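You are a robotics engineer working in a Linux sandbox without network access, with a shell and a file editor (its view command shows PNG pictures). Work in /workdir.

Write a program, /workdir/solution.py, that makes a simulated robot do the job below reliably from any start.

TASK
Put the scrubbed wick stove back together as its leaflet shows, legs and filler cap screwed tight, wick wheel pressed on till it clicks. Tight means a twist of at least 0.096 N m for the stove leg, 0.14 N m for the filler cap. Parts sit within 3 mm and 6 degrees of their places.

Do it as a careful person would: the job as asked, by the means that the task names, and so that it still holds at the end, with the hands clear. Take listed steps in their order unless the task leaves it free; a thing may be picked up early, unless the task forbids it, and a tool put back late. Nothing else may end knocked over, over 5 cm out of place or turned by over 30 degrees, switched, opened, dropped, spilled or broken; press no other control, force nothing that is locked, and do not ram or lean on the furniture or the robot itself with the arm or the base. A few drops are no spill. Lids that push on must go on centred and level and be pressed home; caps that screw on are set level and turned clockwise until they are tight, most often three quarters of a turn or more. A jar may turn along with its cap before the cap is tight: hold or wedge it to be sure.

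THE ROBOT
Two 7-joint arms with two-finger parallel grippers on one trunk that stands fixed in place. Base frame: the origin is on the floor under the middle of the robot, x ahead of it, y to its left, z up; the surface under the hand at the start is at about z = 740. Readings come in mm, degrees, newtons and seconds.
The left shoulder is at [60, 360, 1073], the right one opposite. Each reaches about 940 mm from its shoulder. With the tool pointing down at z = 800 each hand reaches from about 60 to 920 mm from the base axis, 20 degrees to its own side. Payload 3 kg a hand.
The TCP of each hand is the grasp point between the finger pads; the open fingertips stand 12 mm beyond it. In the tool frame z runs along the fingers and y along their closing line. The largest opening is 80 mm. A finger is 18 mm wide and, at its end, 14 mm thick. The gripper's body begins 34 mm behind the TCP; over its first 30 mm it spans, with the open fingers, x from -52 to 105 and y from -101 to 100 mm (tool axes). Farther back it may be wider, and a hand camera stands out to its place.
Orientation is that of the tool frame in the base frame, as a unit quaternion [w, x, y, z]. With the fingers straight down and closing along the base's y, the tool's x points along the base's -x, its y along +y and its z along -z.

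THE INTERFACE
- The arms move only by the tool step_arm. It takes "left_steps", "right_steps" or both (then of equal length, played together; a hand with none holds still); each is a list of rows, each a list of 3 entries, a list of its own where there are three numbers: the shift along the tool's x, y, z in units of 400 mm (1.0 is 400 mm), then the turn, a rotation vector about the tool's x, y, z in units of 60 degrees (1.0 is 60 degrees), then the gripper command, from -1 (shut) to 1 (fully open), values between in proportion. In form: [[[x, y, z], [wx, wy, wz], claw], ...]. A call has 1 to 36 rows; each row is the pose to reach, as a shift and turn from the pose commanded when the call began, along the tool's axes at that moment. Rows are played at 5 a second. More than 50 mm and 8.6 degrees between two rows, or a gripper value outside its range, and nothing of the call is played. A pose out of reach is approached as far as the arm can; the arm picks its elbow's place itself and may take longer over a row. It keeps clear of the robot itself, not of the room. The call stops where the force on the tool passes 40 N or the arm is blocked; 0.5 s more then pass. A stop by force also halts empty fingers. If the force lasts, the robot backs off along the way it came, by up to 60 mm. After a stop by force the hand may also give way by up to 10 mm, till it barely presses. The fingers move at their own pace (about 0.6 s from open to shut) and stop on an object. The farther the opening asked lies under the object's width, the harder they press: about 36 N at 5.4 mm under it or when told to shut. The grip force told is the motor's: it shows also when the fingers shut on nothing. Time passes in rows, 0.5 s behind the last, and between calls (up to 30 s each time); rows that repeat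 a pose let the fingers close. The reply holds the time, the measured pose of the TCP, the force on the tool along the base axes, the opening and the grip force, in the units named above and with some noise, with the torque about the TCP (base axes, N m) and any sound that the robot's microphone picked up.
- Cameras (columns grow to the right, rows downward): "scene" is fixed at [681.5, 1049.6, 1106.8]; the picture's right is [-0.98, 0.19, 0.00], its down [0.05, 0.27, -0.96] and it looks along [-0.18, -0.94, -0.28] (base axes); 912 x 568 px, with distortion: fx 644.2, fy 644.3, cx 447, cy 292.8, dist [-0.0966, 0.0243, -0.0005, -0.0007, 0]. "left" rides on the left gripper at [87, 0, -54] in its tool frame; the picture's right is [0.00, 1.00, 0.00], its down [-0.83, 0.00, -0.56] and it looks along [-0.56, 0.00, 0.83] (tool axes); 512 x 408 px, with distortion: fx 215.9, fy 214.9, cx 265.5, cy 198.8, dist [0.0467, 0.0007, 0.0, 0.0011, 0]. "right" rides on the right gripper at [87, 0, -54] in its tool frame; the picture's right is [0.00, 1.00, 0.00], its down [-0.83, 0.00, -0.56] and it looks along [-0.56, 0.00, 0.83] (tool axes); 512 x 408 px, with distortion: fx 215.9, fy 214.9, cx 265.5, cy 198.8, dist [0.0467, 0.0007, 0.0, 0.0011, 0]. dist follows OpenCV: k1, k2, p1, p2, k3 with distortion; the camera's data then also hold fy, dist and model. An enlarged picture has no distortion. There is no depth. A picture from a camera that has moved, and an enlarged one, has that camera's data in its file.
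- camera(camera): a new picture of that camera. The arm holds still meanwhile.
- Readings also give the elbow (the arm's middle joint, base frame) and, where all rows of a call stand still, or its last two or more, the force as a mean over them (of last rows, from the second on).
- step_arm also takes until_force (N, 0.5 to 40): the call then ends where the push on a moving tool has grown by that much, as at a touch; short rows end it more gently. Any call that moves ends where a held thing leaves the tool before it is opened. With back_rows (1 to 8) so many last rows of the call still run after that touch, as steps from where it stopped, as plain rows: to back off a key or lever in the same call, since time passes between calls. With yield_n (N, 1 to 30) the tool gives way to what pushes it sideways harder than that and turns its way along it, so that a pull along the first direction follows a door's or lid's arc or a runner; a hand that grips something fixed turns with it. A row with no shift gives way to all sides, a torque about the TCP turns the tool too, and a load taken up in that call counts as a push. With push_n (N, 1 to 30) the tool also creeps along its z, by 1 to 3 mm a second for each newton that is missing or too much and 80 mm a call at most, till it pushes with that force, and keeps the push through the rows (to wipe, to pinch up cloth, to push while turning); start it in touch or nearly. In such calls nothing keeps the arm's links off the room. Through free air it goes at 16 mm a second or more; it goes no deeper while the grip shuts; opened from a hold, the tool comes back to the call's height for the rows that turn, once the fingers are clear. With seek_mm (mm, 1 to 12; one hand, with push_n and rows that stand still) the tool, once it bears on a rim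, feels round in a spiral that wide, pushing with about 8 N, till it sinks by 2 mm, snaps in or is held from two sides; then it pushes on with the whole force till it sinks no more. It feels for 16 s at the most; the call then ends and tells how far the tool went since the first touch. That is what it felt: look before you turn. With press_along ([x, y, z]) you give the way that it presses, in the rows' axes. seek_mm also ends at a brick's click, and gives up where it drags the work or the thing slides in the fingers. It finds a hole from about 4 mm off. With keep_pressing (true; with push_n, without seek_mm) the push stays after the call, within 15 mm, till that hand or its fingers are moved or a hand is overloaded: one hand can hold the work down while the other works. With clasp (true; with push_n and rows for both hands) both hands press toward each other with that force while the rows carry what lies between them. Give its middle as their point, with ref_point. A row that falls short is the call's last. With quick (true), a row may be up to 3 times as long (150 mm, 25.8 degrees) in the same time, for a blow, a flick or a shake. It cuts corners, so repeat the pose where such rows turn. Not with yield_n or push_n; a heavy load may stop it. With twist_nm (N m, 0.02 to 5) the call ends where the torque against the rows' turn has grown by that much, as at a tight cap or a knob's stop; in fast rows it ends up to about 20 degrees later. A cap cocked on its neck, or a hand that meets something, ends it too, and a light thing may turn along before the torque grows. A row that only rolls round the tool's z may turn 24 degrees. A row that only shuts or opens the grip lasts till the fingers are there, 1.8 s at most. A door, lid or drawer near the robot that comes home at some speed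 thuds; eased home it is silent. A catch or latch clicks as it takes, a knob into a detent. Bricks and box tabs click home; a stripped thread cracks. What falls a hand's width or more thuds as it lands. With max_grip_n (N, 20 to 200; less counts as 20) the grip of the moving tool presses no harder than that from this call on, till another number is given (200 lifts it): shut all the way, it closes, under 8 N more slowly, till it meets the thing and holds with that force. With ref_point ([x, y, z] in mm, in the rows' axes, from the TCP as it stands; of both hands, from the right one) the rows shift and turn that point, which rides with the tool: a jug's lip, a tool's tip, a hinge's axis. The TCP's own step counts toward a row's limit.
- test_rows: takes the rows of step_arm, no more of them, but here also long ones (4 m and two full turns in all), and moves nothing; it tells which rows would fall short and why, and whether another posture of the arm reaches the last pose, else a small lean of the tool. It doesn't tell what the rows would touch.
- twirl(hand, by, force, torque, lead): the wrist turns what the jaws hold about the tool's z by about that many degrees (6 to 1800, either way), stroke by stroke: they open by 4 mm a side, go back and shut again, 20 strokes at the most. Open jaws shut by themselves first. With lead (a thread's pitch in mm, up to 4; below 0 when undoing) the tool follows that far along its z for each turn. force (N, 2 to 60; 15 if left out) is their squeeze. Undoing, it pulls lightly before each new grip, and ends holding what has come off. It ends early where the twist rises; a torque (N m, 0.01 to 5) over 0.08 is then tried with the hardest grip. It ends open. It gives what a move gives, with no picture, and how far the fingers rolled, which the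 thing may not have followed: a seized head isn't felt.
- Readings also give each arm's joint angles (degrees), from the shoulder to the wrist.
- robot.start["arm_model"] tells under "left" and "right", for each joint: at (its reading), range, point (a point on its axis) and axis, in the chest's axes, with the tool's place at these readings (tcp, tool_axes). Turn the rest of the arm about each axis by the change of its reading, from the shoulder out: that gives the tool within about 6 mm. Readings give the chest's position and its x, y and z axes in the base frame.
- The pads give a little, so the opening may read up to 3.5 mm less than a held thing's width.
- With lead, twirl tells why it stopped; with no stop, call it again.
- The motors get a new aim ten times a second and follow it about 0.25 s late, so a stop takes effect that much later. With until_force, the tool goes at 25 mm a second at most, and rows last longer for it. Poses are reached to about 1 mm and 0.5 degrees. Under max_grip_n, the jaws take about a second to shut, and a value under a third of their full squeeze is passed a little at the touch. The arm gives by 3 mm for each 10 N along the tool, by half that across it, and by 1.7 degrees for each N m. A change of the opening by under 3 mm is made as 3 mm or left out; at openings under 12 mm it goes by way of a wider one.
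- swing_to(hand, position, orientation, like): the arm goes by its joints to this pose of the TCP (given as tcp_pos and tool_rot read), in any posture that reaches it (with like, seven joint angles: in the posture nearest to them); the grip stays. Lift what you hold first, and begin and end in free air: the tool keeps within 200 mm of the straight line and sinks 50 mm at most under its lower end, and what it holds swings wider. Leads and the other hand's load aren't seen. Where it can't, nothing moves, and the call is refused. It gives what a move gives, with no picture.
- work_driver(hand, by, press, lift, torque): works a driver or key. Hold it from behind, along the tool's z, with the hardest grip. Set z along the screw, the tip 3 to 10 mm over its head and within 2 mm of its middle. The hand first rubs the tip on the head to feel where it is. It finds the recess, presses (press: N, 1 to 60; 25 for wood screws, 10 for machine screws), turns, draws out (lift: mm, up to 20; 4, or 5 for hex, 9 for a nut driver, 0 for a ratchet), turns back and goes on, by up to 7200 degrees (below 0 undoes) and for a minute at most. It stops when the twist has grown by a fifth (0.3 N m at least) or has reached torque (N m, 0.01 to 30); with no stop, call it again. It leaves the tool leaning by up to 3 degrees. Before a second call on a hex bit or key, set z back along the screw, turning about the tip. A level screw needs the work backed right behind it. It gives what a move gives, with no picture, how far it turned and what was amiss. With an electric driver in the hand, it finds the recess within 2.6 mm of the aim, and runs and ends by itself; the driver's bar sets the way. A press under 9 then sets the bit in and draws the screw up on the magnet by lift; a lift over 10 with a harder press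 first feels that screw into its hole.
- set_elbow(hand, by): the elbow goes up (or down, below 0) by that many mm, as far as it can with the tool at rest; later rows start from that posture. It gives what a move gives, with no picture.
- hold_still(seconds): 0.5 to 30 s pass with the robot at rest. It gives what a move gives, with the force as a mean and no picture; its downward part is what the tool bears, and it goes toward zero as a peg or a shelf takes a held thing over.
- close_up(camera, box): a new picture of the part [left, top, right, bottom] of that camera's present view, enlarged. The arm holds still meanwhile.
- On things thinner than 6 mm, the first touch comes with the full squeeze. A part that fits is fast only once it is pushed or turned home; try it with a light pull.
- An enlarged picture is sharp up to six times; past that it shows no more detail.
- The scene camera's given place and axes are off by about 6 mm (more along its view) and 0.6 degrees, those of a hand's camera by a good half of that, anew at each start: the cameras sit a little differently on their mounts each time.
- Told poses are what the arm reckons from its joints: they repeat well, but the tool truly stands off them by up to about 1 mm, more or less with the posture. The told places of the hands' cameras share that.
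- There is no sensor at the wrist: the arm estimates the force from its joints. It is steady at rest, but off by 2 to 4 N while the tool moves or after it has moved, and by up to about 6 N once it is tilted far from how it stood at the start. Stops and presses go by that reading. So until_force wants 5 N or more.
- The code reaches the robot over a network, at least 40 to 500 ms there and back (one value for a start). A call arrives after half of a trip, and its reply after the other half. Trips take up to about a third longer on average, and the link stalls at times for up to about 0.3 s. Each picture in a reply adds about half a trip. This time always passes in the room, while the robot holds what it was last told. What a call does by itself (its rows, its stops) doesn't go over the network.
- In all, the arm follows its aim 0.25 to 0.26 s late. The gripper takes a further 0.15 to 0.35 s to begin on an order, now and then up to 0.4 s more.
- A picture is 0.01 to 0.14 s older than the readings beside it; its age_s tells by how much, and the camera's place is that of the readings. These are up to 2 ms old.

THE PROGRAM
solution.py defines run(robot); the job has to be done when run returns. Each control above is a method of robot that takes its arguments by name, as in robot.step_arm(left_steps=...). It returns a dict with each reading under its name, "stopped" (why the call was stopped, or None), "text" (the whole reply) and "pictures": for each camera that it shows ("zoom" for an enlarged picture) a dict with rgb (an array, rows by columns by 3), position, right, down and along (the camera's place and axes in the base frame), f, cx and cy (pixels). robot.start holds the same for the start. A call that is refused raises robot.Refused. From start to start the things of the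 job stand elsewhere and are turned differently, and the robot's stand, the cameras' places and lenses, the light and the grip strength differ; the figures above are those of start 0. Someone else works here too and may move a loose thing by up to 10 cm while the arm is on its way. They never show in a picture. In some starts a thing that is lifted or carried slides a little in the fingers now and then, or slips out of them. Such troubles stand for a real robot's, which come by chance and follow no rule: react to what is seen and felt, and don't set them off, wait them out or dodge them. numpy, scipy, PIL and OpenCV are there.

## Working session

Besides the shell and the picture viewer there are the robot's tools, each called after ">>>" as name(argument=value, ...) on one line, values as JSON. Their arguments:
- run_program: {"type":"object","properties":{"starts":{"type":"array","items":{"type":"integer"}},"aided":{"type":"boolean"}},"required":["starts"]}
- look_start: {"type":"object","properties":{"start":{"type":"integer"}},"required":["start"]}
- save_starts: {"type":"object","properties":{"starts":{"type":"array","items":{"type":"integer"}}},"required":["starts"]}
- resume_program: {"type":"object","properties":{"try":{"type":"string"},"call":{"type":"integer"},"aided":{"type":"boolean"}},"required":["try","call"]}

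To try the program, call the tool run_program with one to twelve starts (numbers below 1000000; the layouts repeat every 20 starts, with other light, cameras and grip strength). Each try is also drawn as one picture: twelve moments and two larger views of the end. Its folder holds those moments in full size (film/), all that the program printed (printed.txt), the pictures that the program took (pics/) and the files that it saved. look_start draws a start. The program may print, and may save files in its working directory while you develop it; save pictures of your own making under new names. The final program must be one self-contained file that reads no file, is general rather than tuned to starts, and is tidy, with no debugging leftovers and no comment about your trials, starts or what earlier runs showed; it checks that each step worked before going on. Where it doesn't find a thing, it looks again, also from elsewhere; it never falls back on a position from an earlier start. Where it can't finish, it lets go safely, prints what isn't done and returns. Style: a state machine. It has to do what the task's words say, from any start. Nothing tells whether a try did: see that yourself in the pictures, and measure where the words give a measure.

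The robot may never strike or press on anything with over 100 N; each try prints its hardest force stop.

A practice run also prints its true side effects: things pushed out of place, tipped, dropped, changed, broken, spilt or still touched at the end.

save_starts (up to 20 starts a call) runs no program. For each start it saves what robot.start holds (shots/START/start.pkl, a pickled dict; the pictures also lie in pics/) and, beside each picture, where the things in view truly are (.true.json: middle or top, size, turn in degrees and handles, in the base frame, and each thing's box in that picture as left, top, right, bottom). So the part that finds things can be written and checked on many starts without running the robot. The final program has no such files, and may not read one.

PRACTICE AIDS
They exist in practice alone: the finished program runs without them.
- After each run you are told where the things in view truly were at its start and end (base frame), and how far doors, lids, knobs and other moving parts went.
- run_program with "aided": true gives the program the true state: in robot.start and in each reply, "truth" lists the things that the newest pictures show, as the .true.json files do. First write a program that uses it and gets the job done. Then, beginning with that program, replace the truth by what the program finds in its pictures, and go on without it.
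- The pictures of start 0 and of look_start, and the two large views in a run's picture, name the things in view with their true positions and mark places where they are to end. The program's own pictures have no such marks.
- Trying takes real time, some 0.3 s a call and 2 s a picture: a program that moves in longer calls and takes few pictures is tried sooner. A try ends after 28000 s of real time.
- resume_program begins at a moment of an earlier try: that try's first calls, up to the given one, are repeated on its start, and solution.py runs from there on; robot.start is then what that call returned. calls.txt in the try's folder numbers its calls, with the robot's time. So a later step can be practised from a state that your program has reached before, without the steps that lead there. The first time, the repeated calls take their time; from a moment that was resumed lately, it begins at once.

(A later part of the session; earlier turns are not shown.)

>>> run_program(starts=[1,2,3,4,6,7,8,9,10])

```text
start 1: the program crashed; ended at 10 s after 7 calls; force stops 0; side effects: none; picture: runs/008_start1/film.png
truly, at the start (base frame, mm): brass wick holder middle [328.0, 168.0, 760.0], turned 158.0 degrees; brass wick holder middle [361.0, 161.0, 770.0], turned 97.0 degrees; brass wick holder middle [326.0, 273.0, 760.0], turned -153.0 degrees; brass wick holder middle [343.0, 219.0, 770.0], turned 47.0 degrees; brass wick holder middle [411.0, 93.0, 770.0], turned -176.0 degrees; brass wick holder middle [383.0, 344.0, 760.0], turned -60.0 degrees; wick trough middle [425.0, -305.0, 762.0], turned -90.0 degrees; narrow flame sleeve middle [656.0, -137.0, 785.0], turned 8.0 degrees; wide flame sleeve middle [675.0, 34.0, 786.0], turned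 -164.0 degrees; chimney jacket middle [625.0, -250.0, 798.0], turned -90.0 degrees; flame spreader middle [378.0, -415.0, 762.0], turned -178.0 degrees; stove top plate middle [595.0, 259.0, 757.0], turned -90.0 degrees; pot stand middle [685.0, -470.0, 766.0], turned -13.0 degrees; fuel strainer middle [350.0, -540.0, 761.0], turned 38.0 degrees; stove leg middle [395.0, 200.0, 823.0], turned -90.0 degrees; stove leg middle [395.0, 250.0, 823.0], turned -90.0 degrees
truly, at the end (base frame, mm): brass wick holder middle [328.0, 168.0, 760.0], turned 158.0 degrees; brass wick holder middle [361.0, 161.0, 770.0], turned 97.0 degrees; brass wick holder middle [326.0, 273.0, 760.0], turned -153.0 degrees; brass wick holder middle [343.0, 219.0, 770.0], turned 47.0 degrees; brass wick holder middle [411.0, 93.0, 770.0], turned -176.0 degrees; brass wick holder middle [383.0, 344.0, 760.0], turned -60.0 degrees; wick trough middle [425.0, -305.0, 762.0], turned -90.0 degrees; narrow flame sleeve middle [656.0, -137.0, 785.0], turned 8.0 degrees; wide flame sleeve middle [675.0, 34.0, 786.0], turned -164.0 degrees; chimney jacket middle [625.0, -250.0, 798.0], turned -90.0 degrees; flame spreader middle [378.0, -415.0, 762.0], turned -178.0 degrees; stove top plate middle [595.0, 259.0, 757.0], turned -90.0 degrees; pot stand middle [685.0, -470.0, 766.0], turned -13.0 degrees; fuel strainer middle [350.0, -540.0, 761.0], turned 38.0 degrees; stove leg middle [395.0, 200.0, 823.0], turned -90.0 degrees; stove leg middle [395.0, 250.0, 823.0], turned -90.0 degrees
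rough None
dict_keys(['stopped', 'text', '1.04 times; it has an f, cx and cy of its own', 'pictures'])
Traceback (most recent call last):
  File "solution.py", line 471, in run
    a.go(a.aimed(c,d,yaw*a.sign,pitch)); v=a.look(c+EZ*10,95)
         ~~~~~~~^^^^^^^^^^^^^^^^^^^^^^
  File "solution.py", line 427, in aimed
    return placed(T, point - apply(T @ self.mount, EZ * distance))
                     ~~~~~~^~~~~~~~~~~~~~~~~~~~~~~~~~~~~~~~~~~~~~
TypeError: unsupported operand type(s) for -: 'NoneType' and 'float'

start 2: the program ran to its end; ended at 50 s after 33 calls; force stops 0; side effects: none; picture: runs/008_start2/film.png
truly, at the start (base frame, mm): brass wick holder middle [417.0, 129.0, 770.0], turned 83.0 degrees; brass wick holder middle [446.0, 70.0, 770.0], turned 176.0 degrees; brass wick holder middle [365.0, 119.0, 746.0], turned -91.0 degrees; brass wick holder middle [501.0, 312.0, 770.0], turned -124.0 degrees; brass wick holder middle [394.0, 209.0, 770.0], turned -47.0 degrees; brass wick holder middle [379.0, 37.0, 760.0], turned -141.0 degrees; wick trough middle [475.0, -255.0, 762.0], turned -90.0 degrees; narrow flame sleeve middle [744.0, -85.0, 785.0], turned 25.0 degrees; wide flame sleeve middle [723.0, 88.0, 786.0], turned 77.0 degrees; chimney jacket middle [675.0, -200.0, 798.0], turned -90.0 degrees; flame spreader middle [400.0, -438.0, 762.0], turned 149.0 degrees; stove top plate middle [639.0, 284.0, 757.0], turned -179.0 degrees; pot stand middle [672.0, -434.0, 766.0], turned -9.0 degrees; fuel strainer middle [429.0, -508.0, 751.0], turned -73.0 degrees; stove leg middle [445.0, 250.0, 823.0], turned -90.0 degrees; stove leg middle [445.0, 300.0, 823.0], turned -90.0 degrees
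truly, at the end (base frame, mm): brass wick holder middle [417.0, 129.0, 770.0], turned 83.0 degrees; brass wick holder middle [446.0, 70.0, 770.0], turned 176.0 degrees; brass wick holder middle [365.0, 119.0, 746.0], turned -91.0 degrees; brass wick holder middle [501.0, 312.0, 770.0], turned -124.0 degrees; brass wick holder middle [394.0, 209.0, 770.0], turned -47.0 degrees; brass wick holder middle [379.0, 37.0, 760.0], turned -141.0 degrees; wick trough middle [475.0, -255.0, 762.0], turned -90.0 degrees; narrow flame sleeve middle [744.0, -85.0, 785.0], turned 25.0 degrees; wide flame sleeve middle [723.0, 88.0, 786.0], turned 77.0 degrees; chimney jacket middle [675.0, -200.0, 798.0], turned -90.0 degrees; flame spreader middle [400.0, -438.0, 762.0], turned 149.0 degrees; stove top plate middle [639.0, 284.0, 757.0], turned -179.0 degrees; pot stand middle [672.0, -434.0, 766.0], turned -9.0 degrees; fuel strainer middle [429.0, -508.0, 751.0], turned -73.0 degrees; stove leg middle [445.0, 250.0, 823.0], turned -90.0 degrees; stove leg middle [445.0, 300.0, 823.0], turned -90.0 degrees
rough [504.95478388 -37.45358799 802.        ]
dict_keys(['stopped', 'text', '1.04 times; it has an f, cx and cy of its own', 'pictures'])
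left [505.7  -54.57 750.01] 0.3 [ 1.8 -1.4 -0.1] [ 0.01 -0.13 -0.01] [np.float32(1.0), np.float32(0.99), np.float32(0.98), np.float32(1.0)]
right [504.78 -55.51 750.1 ] -0.17 [-3.1  0.8 -0.8] [-0.28 -0.1   0.05] [np.float32(1.0), np.float32(0.98), np.float32(0.99), np.float32(1.0)]

start 3: the program ran to its end; ended at 58 s after 33 calls; force stops 0; side effects: none; picture: runs/008_start3/film.png
truly, at the start (base frame, mm): brass wick holder middle [373.0, 123.0, 770.0], turned 14.0 degrees; brass wick holder middle [317.0, 218.0, 746.0], turned 94.0 degrees; brass wick holder middle [365.0, 223.0, 770.0], turned -147.0 degrees; brass wick holder middle [353.0, 166.0, 770.0], turned 52.0 degrees; brass wick holder middle [326.0, 120.0, 760.0], turned 171.0 degrees; brass wick holder middle [358.0, 397.0, 760.0], turned 98.0 degrees; wick trough middle [362.0, -291.0, 762.0], turned 165.0 degrees; narrow flame sleeve middle [623.0, -52.0, 785.0], turned -144.0 degrees; wide flame sleeve middle [642.0, 84.0, 786.0], turned 174.0 degrees; chimney jacket middle [648.0, -220.0, 798.0], turned 70.0 degrees; flame spreader middle [416.0, -503.0, 760.0], turned 21.0 degrees; stove top plate middle [599.0, 265.0, 757.0], turned -90.0 degrees; pot stand middle [648.0, -467.0, 765.0], turned 45.0 degrees; fuel strainer middle [488.0, -504.0, 751.0], turned -94.0 degrees; stove leg middle [395.0, 250.0, 823.0], turned -90.0 degrees; stove leg middle [395.0, 300.0, 823.0], turned -90.0 degrees
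truly, at the end (base frame, mm): brass wick holder middle [373.0, 123.0, 770.0], turned 14.0 degrees; brass wick holder middle [317.0, 218.0, 746.0], turned 94.0 degrees; brass wick holder middle [365.0, 223.0, 770.0], turned -147.0 degrees; brass wick holder middle [353.0, 166.0, 770.0], turned 52.0 degrees; brass wick holder middle [326.0, 120.0, 760.0], turned 171.0 degrees; brass wick holder middle [358.0, 397.0, 760.0], turned 98.0 degrees; wick trough middle [362.0, -291.0, 762.0], turned 165.0 degrees; narrow flame sleeve middle [623.0, -52.0, 785.0], turned -144.0 degrees; wide flame sleeve middle [642.0, 84.0, 786.0], turned 174.0 degrees; chimney jacket middle [648.0, -220.0, 798.0], turned 70.0 degrees; flame spreader middle [416.0, -503.0, 760.0], turned 21.0 degrees; stove top plate middle [599.0, 265.0, 757.0], turned -90.0 degrees; pot stand middle [648.0, -467.0, 765.0], turned 45.0 degrees; fuel strainer middle [488.0, -504.0, 751.0], turned -94.0 degrees; stove leg middle [395.0, 250.0, 823.0], turned -90.0 degrees; stove leg middle [395.0, 300.0, 823.0], turned -90.0 degrees
rough [457.36844996 -31.05185264 802.        ]
dict_keys(['stopped', 'text', '1.04 times; it has an f, cx and cy of its own', 'pictures'])
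left [454.25 -54.36 750.19] 0.19 [-0.6  1.5 -3.3] [0.05 0.23 0.15] [np.float32(1.0), np.float32(0.99), np.float32(0.88), np.float32(1.0)]
right [454.87 -54.8  750.41] 0.15 [2.6 3.5 2.3] [-0.18 -0.    0.05] [np.float32(1.0), np.float32(0.99), np.float32(0.99), np.float32(1.0)]

start 4: the program ran to its end; ended at 56 s after 33 calls; force stops 0; side effects: none; picture: runs/008_start4/film.png
truly, at the start (base frame, mm): brass wick holder middle [530.0, 188.0, 770.0], turned 39.0 degrees; brass wick holder middle [582.0, 188.0, 770.0], turned 168.0 degrees; brass wick holder middle [493.0, 210.0, 770.0], turned -90.0 degrees; brass wick holder middle [475.0, 95.0, 760.0], turned -142.0 degrees; brass wick holder middle [607.0, 114.0, 770.0], turned -136.0 degrees; brass wick holder middle [510.0, 240.0, 770.0], turned -138.0 degrees; wick trough middle [575.0, -255.0, 762.0], turned -90.0 degrees; narrow flame sleeve middle [768.0, -94.0, 785.0], turned 177.0 degrees; wide flame sleeve middle [793.0, 75.0, 786.0], turned 134.0 degrees; chimney jacket middle [775.0, -200.0, 798.0], turned -90.0 degrees; flame spreader middle [612.0, -378.0, 762.0], turned 156.0 degrees; stove top plate middle [754.0, 301.0, 757.0], turned -77.0 degrees; pot stand middle [799.0, -405.0, 766.0], turned -71.0 degrees; fuel strainer middle [480.0, -335.0, 751.0], turned -75.0 degrees; stove leg middle [545.0, 250.0, 823.0], turned -90.0 degrees; stove leg middle [545.0, 300.0, 823.0], turned -90.0 degrees
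truly, at the end (base frame, mm): brass wick holder middle [530.0, 188.0, 770.0], turned 39.0 degrees; brass wick holder middle [582.0, 188.0, 770.0], turned 168.0 degrees; brass wick holder middle [493.0, 210.0, 770.0], turned -90.0 degrees; brass wick holder middle [475.0, 95.0, 760.0], turned -142.0 degrees; brass wick holder middle [607.0, 114.0, 770.0], turned -136.0 degrees; brass wick holder middle [510.0, 240.0, 770.0], turned -138.0 degrees; wick trough middle [575.0, -255.0, 762.0], turned -90.0 degrees; narrow flame sleeve middle [768.0, -94.0, 785.0], turned 177.0 degrees; wide flame sleeve middle [793.0, 75.0, 786.0], turned 134.0 degrees; chimney jacket middle [775.0, -200.0, 798.0], turned -90.0 degrees; flame spreader middle [612.0, -378.0, 762.0], turned 156.0 degrees; stove top plate middle [754.0, 301.0, 757.0], turned -77.0 degrees; pot stand middle [799.0, -405.0, 766.0], turned -71.0 degrees; fuel strainer middle [480.0, -335.0, 751.0], turned -75.0 degrees; stove leg middle [545.0, 250.0, 823.0], turned -90.0 degrees; stove leg middle [545.0, 300.0, 823.0], turned -90.0 degrees
rough [601.20961278 -49.0272584  802.        ]
dict_keys(['stopped', 'text', '1.04 times; it has an f, cx and cy of its own', 'pictures'])
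left [605.02 -54.41 750.24] 0.08 [-0.  -0.3 -3.4] [-0.29  0.23  0.06] [np.float32(0.77), np.float32(0.99), np.float32(0.88), np.float32(1.0)]
right [604.95 -54.83 749.84] -0.19 [1.  1.  3.7] [-0.06  0.11  0.04] [np.float32(1.0), np.float32(1.0), np.float32(0.97), np.float32(1.0)]

start 6: the program ran to its end; ended at 56 s after 33 calls; force stops 0; side effects: none; picture: runs/008_start6/film.png
truly, at the start (base frame, mm): brass wick holder middle [494.0, 214.0, 770.0], turned 9.0 degrees; brass wick holder middle [482.0, 417.0, 770.0], turned 174.0 degrees; brass wick holder middle [510.0, 168.0, 770.0], turned 139.0 degrees; brass wick holder middle [415.0, 252.0, 770.0], turned 166.0 degrees; brass wick holder middle [481.0, 304.0, 770.0], turned -11.0 degrees; brass wick holder middle [380.0, 219.0, 760.0], turned -5.0 degrees; wick trough middle [446.0, -205.0, 762.0], turned 18.0 degrees; narrow flame sleeve middle [743.0, -37.0, 785.0], turned 12.0 degrees; wide flame sleeve middle [714.0, 123.0, 786.0], turned 46.0 degrees; chimney jacket middle [675.0, -150.0, 798.0], turned -90.0 degrees; flame spreader middle [495.0, -382.0, 762.0], turned 171.0 degrees; stove top plate middle [615.0, 416.0, 757.0], turned -89.0 degrees; pot stand middle [642.0, -422.0, 766.0], turned -87.0 degrees; fuel strainer middle [580.0, -191.0, 761.0], turned -117.0 degrees; stove leg middle [445.0, 300.0, 823.0], turned -90.0 degrees; stove leg middle [445.0, 350.0, 823.0], turned -90.0 degrees
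truly, at the end (base frame, mm): brass wick holder middle [494.0, 214.0, 770.0], turned 9.0 degrees; brass wick holder middle [482.0, 417.0, 770.0], turned 174.0 degrees; brass wick holder middle [510.0, 168.0, 770.0], turned 139.0 degrees; brass wick holder middle [415.0, 252.0, 770.0], turned 166.0 degrees; brass wick holder middle [481.0, 304.0, 770.0], turned -11.0 degrees; brass wick holder middle [380.0, 219.0, 760.0], turned -5.0 degrees; wick trough middle [446.0, -205.0, 762.0], turned 18.0 degrees; narrow flame sleeve middle [743.0, -37.0, 785.0], turned 12.0 degrees; wide flame sleeve middle [714.0, 123.0, 786.0], turned 46.0 degrees; chimney jacket middle [675.0, -150.0, 798.0], turned -90.0 degrees; flame spreader middle [495.0, -382.0, 762.0], turned 171.0 degrees; stove top plate middle [615.0, 416.0, 757.0], turned -89.0 degrees; pot stand middle [642.0, -422.0, 766.0], turned -87.0 degrees; fuel strainer middle [580.0, -191.0, 761.0], turned -117.0 degrees; stove leg middle [445.0, 300.0, 823.0], turned -90.0 degrees; stove leg middle [445.0, 350.0, 823.0], turned -90.0 degrees
rough [503.24935092  -6.35317112 802.        ]
dict_keys(['stopped', 'text', '1.04 times; it has an f, cx and cy of its own', 'pictures'])
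left [504.74  -4.66 749.71] -0.21 [ 0.5 -0.6  4.4] [ 0.07  0.25 -0.05] [np.float32(1.0), np.float32(0.99), np.float32(0.99), np.float32(1.0)]
right [505.45  -4.33 749.74] 0.01 [-2.7 -0.9  0. ] [-0.14  0.1   0.19] [np.float32(1.0), np.float32(0.98), np.float32(0.94), np.float32(1.0)]

start 7: the program ran to its end; ended at 53 s after 33 calls; force stops 0; side effects: none; picture: runs/008_start7/film.png
truly, at the start (base frame, mm): brass wick holder middle [378.0, 177.0, 760.0], turned -127.0 degrees; brass wick holder middle [366.0, 148.0, 746.0], turned 88.0 degrees; brass wick holder middle [491.0, 282.0, 770.0], turned -39.0 degrees; brass wick holder middle [474.0, 339.0, 770.0], turned 164.0 degrees; brass wick holder middle [519.0, 221.0, 770.0], turned 8.0 degrees; brass wick holder middle [589.0, 75.0, 770.0], turned -77.0 degrees; wick trough middle [475.0, -255.0, 762.0], turned -90.0 degrees; narrow flame sleeve middle [698.0, -60.0, 785.0], turned -90.0 degrees; wide flame sleeve middle [704.0, 50.0, 786.0], turned 65.0 degrees; chimney jacket middle [731.0, -188.0, 798.0], turned 5.0 degrees; flame spreader middle [445.0, -380.0, 762.0], turned -90.0 degrees; stove top plate middle [627.0, 354.0, 757.0], turned 176.0 degrees; pot stand middle [716.0, -430.0, 766.0], turned -73.0 degrees; fuel strainer middle [587.0, -482.0, 761.0], turned 86.0 degrees; stove leg middle [445.0, 250.0, 823.0], turned -90.0 degrees; stove leg middle [445.0, 300.0, 823.0], turned -90.0 degrees
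truly, at the end (base frame, mm): brass wick holder middle [378.0, 177.0, 760.0], turned -127.0 degrees; brass wick holder middle [366.0, 148.0, 746.0], turned 88.0 degrees; brass wick holder middle [491.0, 282.0, 770.0], turned -39.0 degrees; brass wick holder middle [474.0, 339.0, 770.0], turned 164.0 degrees; brass wick holder middle [519.0, 221.0, 770.0], turned 8.0 degrees; brass wick holder middle [589.0, 75.0, 770.0], turned -77.0 degrees; wick trough middle [475.0, -255.0, 762.0], turned -90.0 degrees; narrow flame sleeve middle [698.0, -60.0, 785.0], turned -90.0 degrees; wide flame sleeve middle [704.0, 50.0, 786.0], turned 65.0 degrees; chimney jacket middle [731.0, -188.0, 798.0], turned 5.0 degrees; flame spreader middle [445.0, -380.0, 762.0], turned -90.0 degrees; stove top plate middle [627.0, 354.0, 757.0], turned 176.0 degrees; pot stand middle [716.0, -430.0, 766.0], turned -73.0 degrees; fuel strainer middle [587.0, -482.0, 761.0], turned 86.0 degrees; stove leg middle [445.0, 250.0, 823.0], turned -90.0 degrees; stove leg middle [445.0, 300.0, 823.0], turned -90.0 degrees
rough [506.64405902 -36.57680389 802.        ]
dict_keys(['stopped', 'text', '1.04 times; it has an f, cx and cy of its own', 'pictures'])
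left [505.7  -54.22 750.72] 0.06 [ 2.5 -0.6  0.1] [ 0.03 -0.13 -0.09] [np.float32(1.0), np.float32(0.99), np.float32(0.99), np.float32(1.0)]
right [505.36 -54.43 750.15] -0.04 [1.4 0.4 2.2] [ 0.22  0.02 -0.17] [np.float32(1.0), np.float32(0.99), np.float32(0.99), np.float32(1.0)]

start 8: the program ran to its end; ended at 55 s after 33 calls; force stops 0; side effects: none; picture: runs/008_start8/film.png
truly, at the start (base frame, mm): brass wick holder middle [478.0, 210.0, 770.0], turned 72.0 degrees; brass wick holder middle [379.0, 319.0, 760.0], turned -173.0 degrees; brass wick holder middle [554.0, 133.0, 770.0], turned 49.0 degrees; brass wick holder middle [406.0, 144.0, 770.0], turned -42.0 degrees; brass wick holder middle [405.0, 261.0, 770.0], turned -145.0 degrees; brass wick holder middle [440.0, 410.0, 746.0], turned 180.0 degrees; wick trough middle [475.0, -255.0, 762.0], turned -90.0 degrees; narrow flame sleeve middle [763.0, -64.0, 783.0], turned 117.0 degrees; wide flame sleeve middle [678.0, 73.0, 786.0], turned -90.0 degrees; chimney jacket middle [675.0, -200.0, 798.0], turned -90.0 degrees; flame spreader middle [377.0, -493.0, 759.0], turned -6.0 degrees; stove top plate middle [632.0, 267.0, 757.0], turned -90.0 degrees; pot stand middle [701.0, -436.0, 766.0], turned -58.0 degrees; fuel strainer middle [513.0, -508.0, 751.0], turned 172.0 degrees; stove leg middle [445.0, 250.0, 823.0], turned -90.0 degrees; stove leg middle [445.0, 300.0, 823.0], turned -90.0 degrees
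truly, at the end (base frame, mm): brass wick holder middle [478.0, 210.0, 770.0], turned 72.0 degrees; brass wick holder middle [379.0, 319.0, 760.0], turned -173.0 degrees; brass wick holder middle [554.0, 133.0, 770.0], turned 49.0 degrees; brass wick holder middle [406.0, 144.0, 770.0], turned -42.0 degrees; brass wick holder middle [405.0, 261.0, 770.0], turned -145.0 degrees; brass wick holder middle [440.0, 410.0, 746.0], turned 180.0 degrees; wick trough middle [475.0, -255.0, 762.0], turned -90.0 degrees; narrow flame sleeve middle [763.0, -64.0, 783.0], turned 117.0 degrees; wide flame sleeve middle [678.0, 73.0, 786.0], turned -90.0 degrees; chimney jacket middle [675.0, -200.0, 798.0], turned -90.0 degrees; flame spreader middle [377.0, -493.0, 759.0], turned -6.0 degrees; stove top plate middle [632.0, 267.0, 757.0], turned -90.0 degrees; pot stand middle [701.0, -436.0, 766.0], turned -58.0 degrees; fuel strainer middle [513.0, -508.0, 751.0], turned 172.0 degrees; stove leg middle [445.0, 250.0, 823.0], turned -90.0 degrees; stove leg middle [445.0, 300.0, 823.0], turned -90.0 degrees
rough [502.41585475 -36.77380448 802.        ]
dict_keys(['stopped', 'text', '1.04 times; it has an f, cx and cy of its own', 'pictures'])
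left [505.5  -55.02 749.98] 0.58 [-3.5  1.9  2.6] [-0.05  0.35  0.21] [np.float32(0.95), np.float32(0.98), np.float32(0.98), np.float32(1.0)]
right [505.48 -55.37 750.13] -0.03 [ 0.3 -1.  -1.6] [-0.28  0.31  0.2 ] [np.float32(1.0), np.float32(0.99), np.float32(0.97), np.float32(1.0)]

start 9: the program ran to its end; ended at 48 s after 33 calls; force stops 0; side effects: none; picture: runs/008_start9/film.png
truly, at the start (base frame, mm): brass wick holder middle [409.0, 206.0, 770.0], turned -119.0 degrees; brass wick holder middle [475.0, 416.0, 770.0], turned -103.0 degrees; brass wick holder middle [483.0, 162.0, 770.0], turned 154.0 degrees; brass wick holder middle [493.0, 318.0, 770.0], turned -14.0 degrees; brass wick holder middle [517.0, 155.0, 770.0], turned -134.0 degrees; brass wick holder middle [362.0, 118.0, 746.0], turned 91.0 degrees; wick trough middle [463.0, -216.0, 762.0], turned -2.0 degrees; narrow flame sleeve middle [687.0, -35.0, 785.0], turned 26.0 degrees; wide flame sleeve middle [708.0, 143.0, 786.0], turned -92.0 degrees; chimney jacket middle [703.0, -151.0, 798.0], turned -5.0 degrees; flame spreader middle [403.0, -335.0, 762.0], turned -12.0 degrees; stove top plate middle [692.0, 368.0, 757.0], turned -177.0 degrees; pot stand middle [695.0, -426.0, 765.0], turned -122.0 degrees; fuel strainer middle [473.0, -318.0, 761.0], turned -88.0 degrees; stove leg middle [445.0, 300.0, 823.0], turned -90.0 degrees; stove leg middle [445.0, 350.0, 823.0], turned -90.0 degrees
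truly, at the end (base frame, mm): brass wick holder middle [409.0, 206.0, 770.0], turned -119.0 degrees; brass wick holder middle [475.0, 416.0, 770.0], turned -103.0 degrees; brass wick holder middle [483.0, 162.0, 770.0], turned 154.0 degrees; brass wick holder middle [493.0, 318.0, 770.0], turned -14.0 degrees; brass wick holder middle [517.0, 155.0, 770.0], turned -134.0 degrees; brass wick holder middle [362.0, 118.0, 746.0], turned 91.0 degrees; wick trough middle [463.0, -216.0, 762.0], turned -2.0 degrees; narrow flame sleeve middle [687.0, -35.0, 785.0], turned 26.0 degrees; wide flame sleeve middle [708.0, 143.0, 786.0], turned -92.0 degrees; chimney jacket middle [703.0, -151.0, 798.0], turned -5.0 degrees; flame spreader middle [403.0, -335.0, 762.0], turned -12.0 degrees; stove top plate middle [692.0, 368.0, 757.0], turned -177.0 degrees; pot stand middle [695.0, -426.0, 765.0], turned -122.0 degrees; fuel strainer middle [473.0, -318.0, 761.0], turned -88.0 degrees; stove leg middle [445.0, 300.0, 823.0], turned -90.0 degrees; stove leg middle [445.0, 350.0, 823.0], turned -90.0 degrees
rough [505.96113453  -7.32980842 802.        ]
dict_keys(['stopped', 'text', '1.04 times; it has an f, cx and cy of its own', 'pictures'])
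left [505.75  -4.88 749.11] 0.0 [ 5.2 -3.7 -0.7] [-0.09  0.09 -0.02] [np.float32(1.0), np.float32(0.99), np.float32(0.98), np.float32(1.0)]
right [505.18  -5.03 749.56] -0.29 [-0.4 -0.5  4.3] [-0.06  0.    0.04] [np.float32(1.0), np.float32(0.98), np.float32(0.99), np.float32(0.99)]

start 10: the program ran to its end; ended at 49 s after 33 calls; force stops 0; side effects: none; picture: runs/008_start10/film.png
truly, at the start (base frame, mm): brass wick holder middle [545.0, 505.0, 746.0], turned 0.0 degrees; brass wick holder middle [427.0, 317.0, 760.0], turned -110.0 degrees; brass wick holder middle [545.0, 299.0, 770.0], turned -96.0 degrees; brass wick holder middle [540.0, 328.0, 770.0], turned -47.0 degrees; brass wick holder middle [446.0, 195.0, 770.0], turned -33.0 degrees; brass wick holder middle [428.0, 427.0, 760.0], turned 65.0 degrees; wick trough middle [525.0, -155.0, 762.0], turned -90.0 degrees; narrow flame sleeve middle [789.0, 48.0, 785.0], turned 173.0 degrees; wide flame sleeve middle [728.0, 173.0, 786.0], turned -90.0 degrees; chimney jacket middle [725.0, -100.0, 798.0], turned -90.0 degrees; flame spreader middle [530.0, -300.0, 762.0], turned -87.0 degrees; stove top plate middle [702.0, 360.0, 757.0], turned 100.0 degrees; pot stand middle [788.0, -311.0, 766.0], turned 37.0 degrees; fuel strainer middle [456.0, -406.0, 751.0], turned 162.0 degrees; stove leg middle [495.0, 350.0, 823.0], turned -90.0 degrees; stove leg middle [495.0, 400.0, 823.0], turned -90.0 degrees
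truly, at the end (base frame, mm): brass wick holder middle [545.0, 505.0, 746.0], turned 0.0 degrees; brass wick holder middle [427.0, 317.0, 760.0], turned -110.0 degrees; brass wick holder middle [545.0, 299.0, 770.0], turned -96.0 degrees; brass wick holder middle [540.0, 328.0, 770.0], turned -47.0 degrees; brass wick holder middle [446.0, 195.0, 770.0], turned -33.0 degrees; brass wick holder middle [428.0, 427.0, 760.0], turned 65.0 degrees; wick trough middle [525.0, -155.0, 762.0], turned -90.0 degrees; narrow flame sleeve middle [789.0, 48.0, 785.0], turned 173.0 degrees; wide flame sleeve middle [728.0, 173.0, 786.0], turned -90.0 degrees; chimney jacket middle [725.0, -100.0, 798.0], turned -90.0 degrees; flame spreader middle [530.0, -300.0, 762.0], turned -87.0 degrees; stove top plate middle [702.0, 360.0, 757.0], turned 100.0 degrees; pot stand middle [788.0, -311.0, 766.0], turned 37.0 degrees; fuel strainer middle [456.0, -406.0, 751.0], turned 162.0 degrees; stove leg middle [495.0, 350.0, 823.0], turned -90.0 degrees; stove leg middle [495.0, 400.0, 823.0], turned -90.0 degrees
rough [551.42421194  47.53317485 802.        ]
dict_keys(['stopped', 'text', '1.04 times; it has an f, cx and cy of its own', 'pictures'])
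left [555.02  45.47 749.91] -0.03 [-1.7  1.8  3.2] [ 0.03 -0.02 -0.01] [np.float32(1.0), np.float32(0.99), np.float32(0.99), np.float32(1.0)]
right [554.58  45.14 750.02] 0.04 [-1.1  0.3 -7.8] [ 0.06  0.07 -0.05] [np.float32(1.0), np.float32(0.99), np.float32(0.99), np.float32(1.0)]
```

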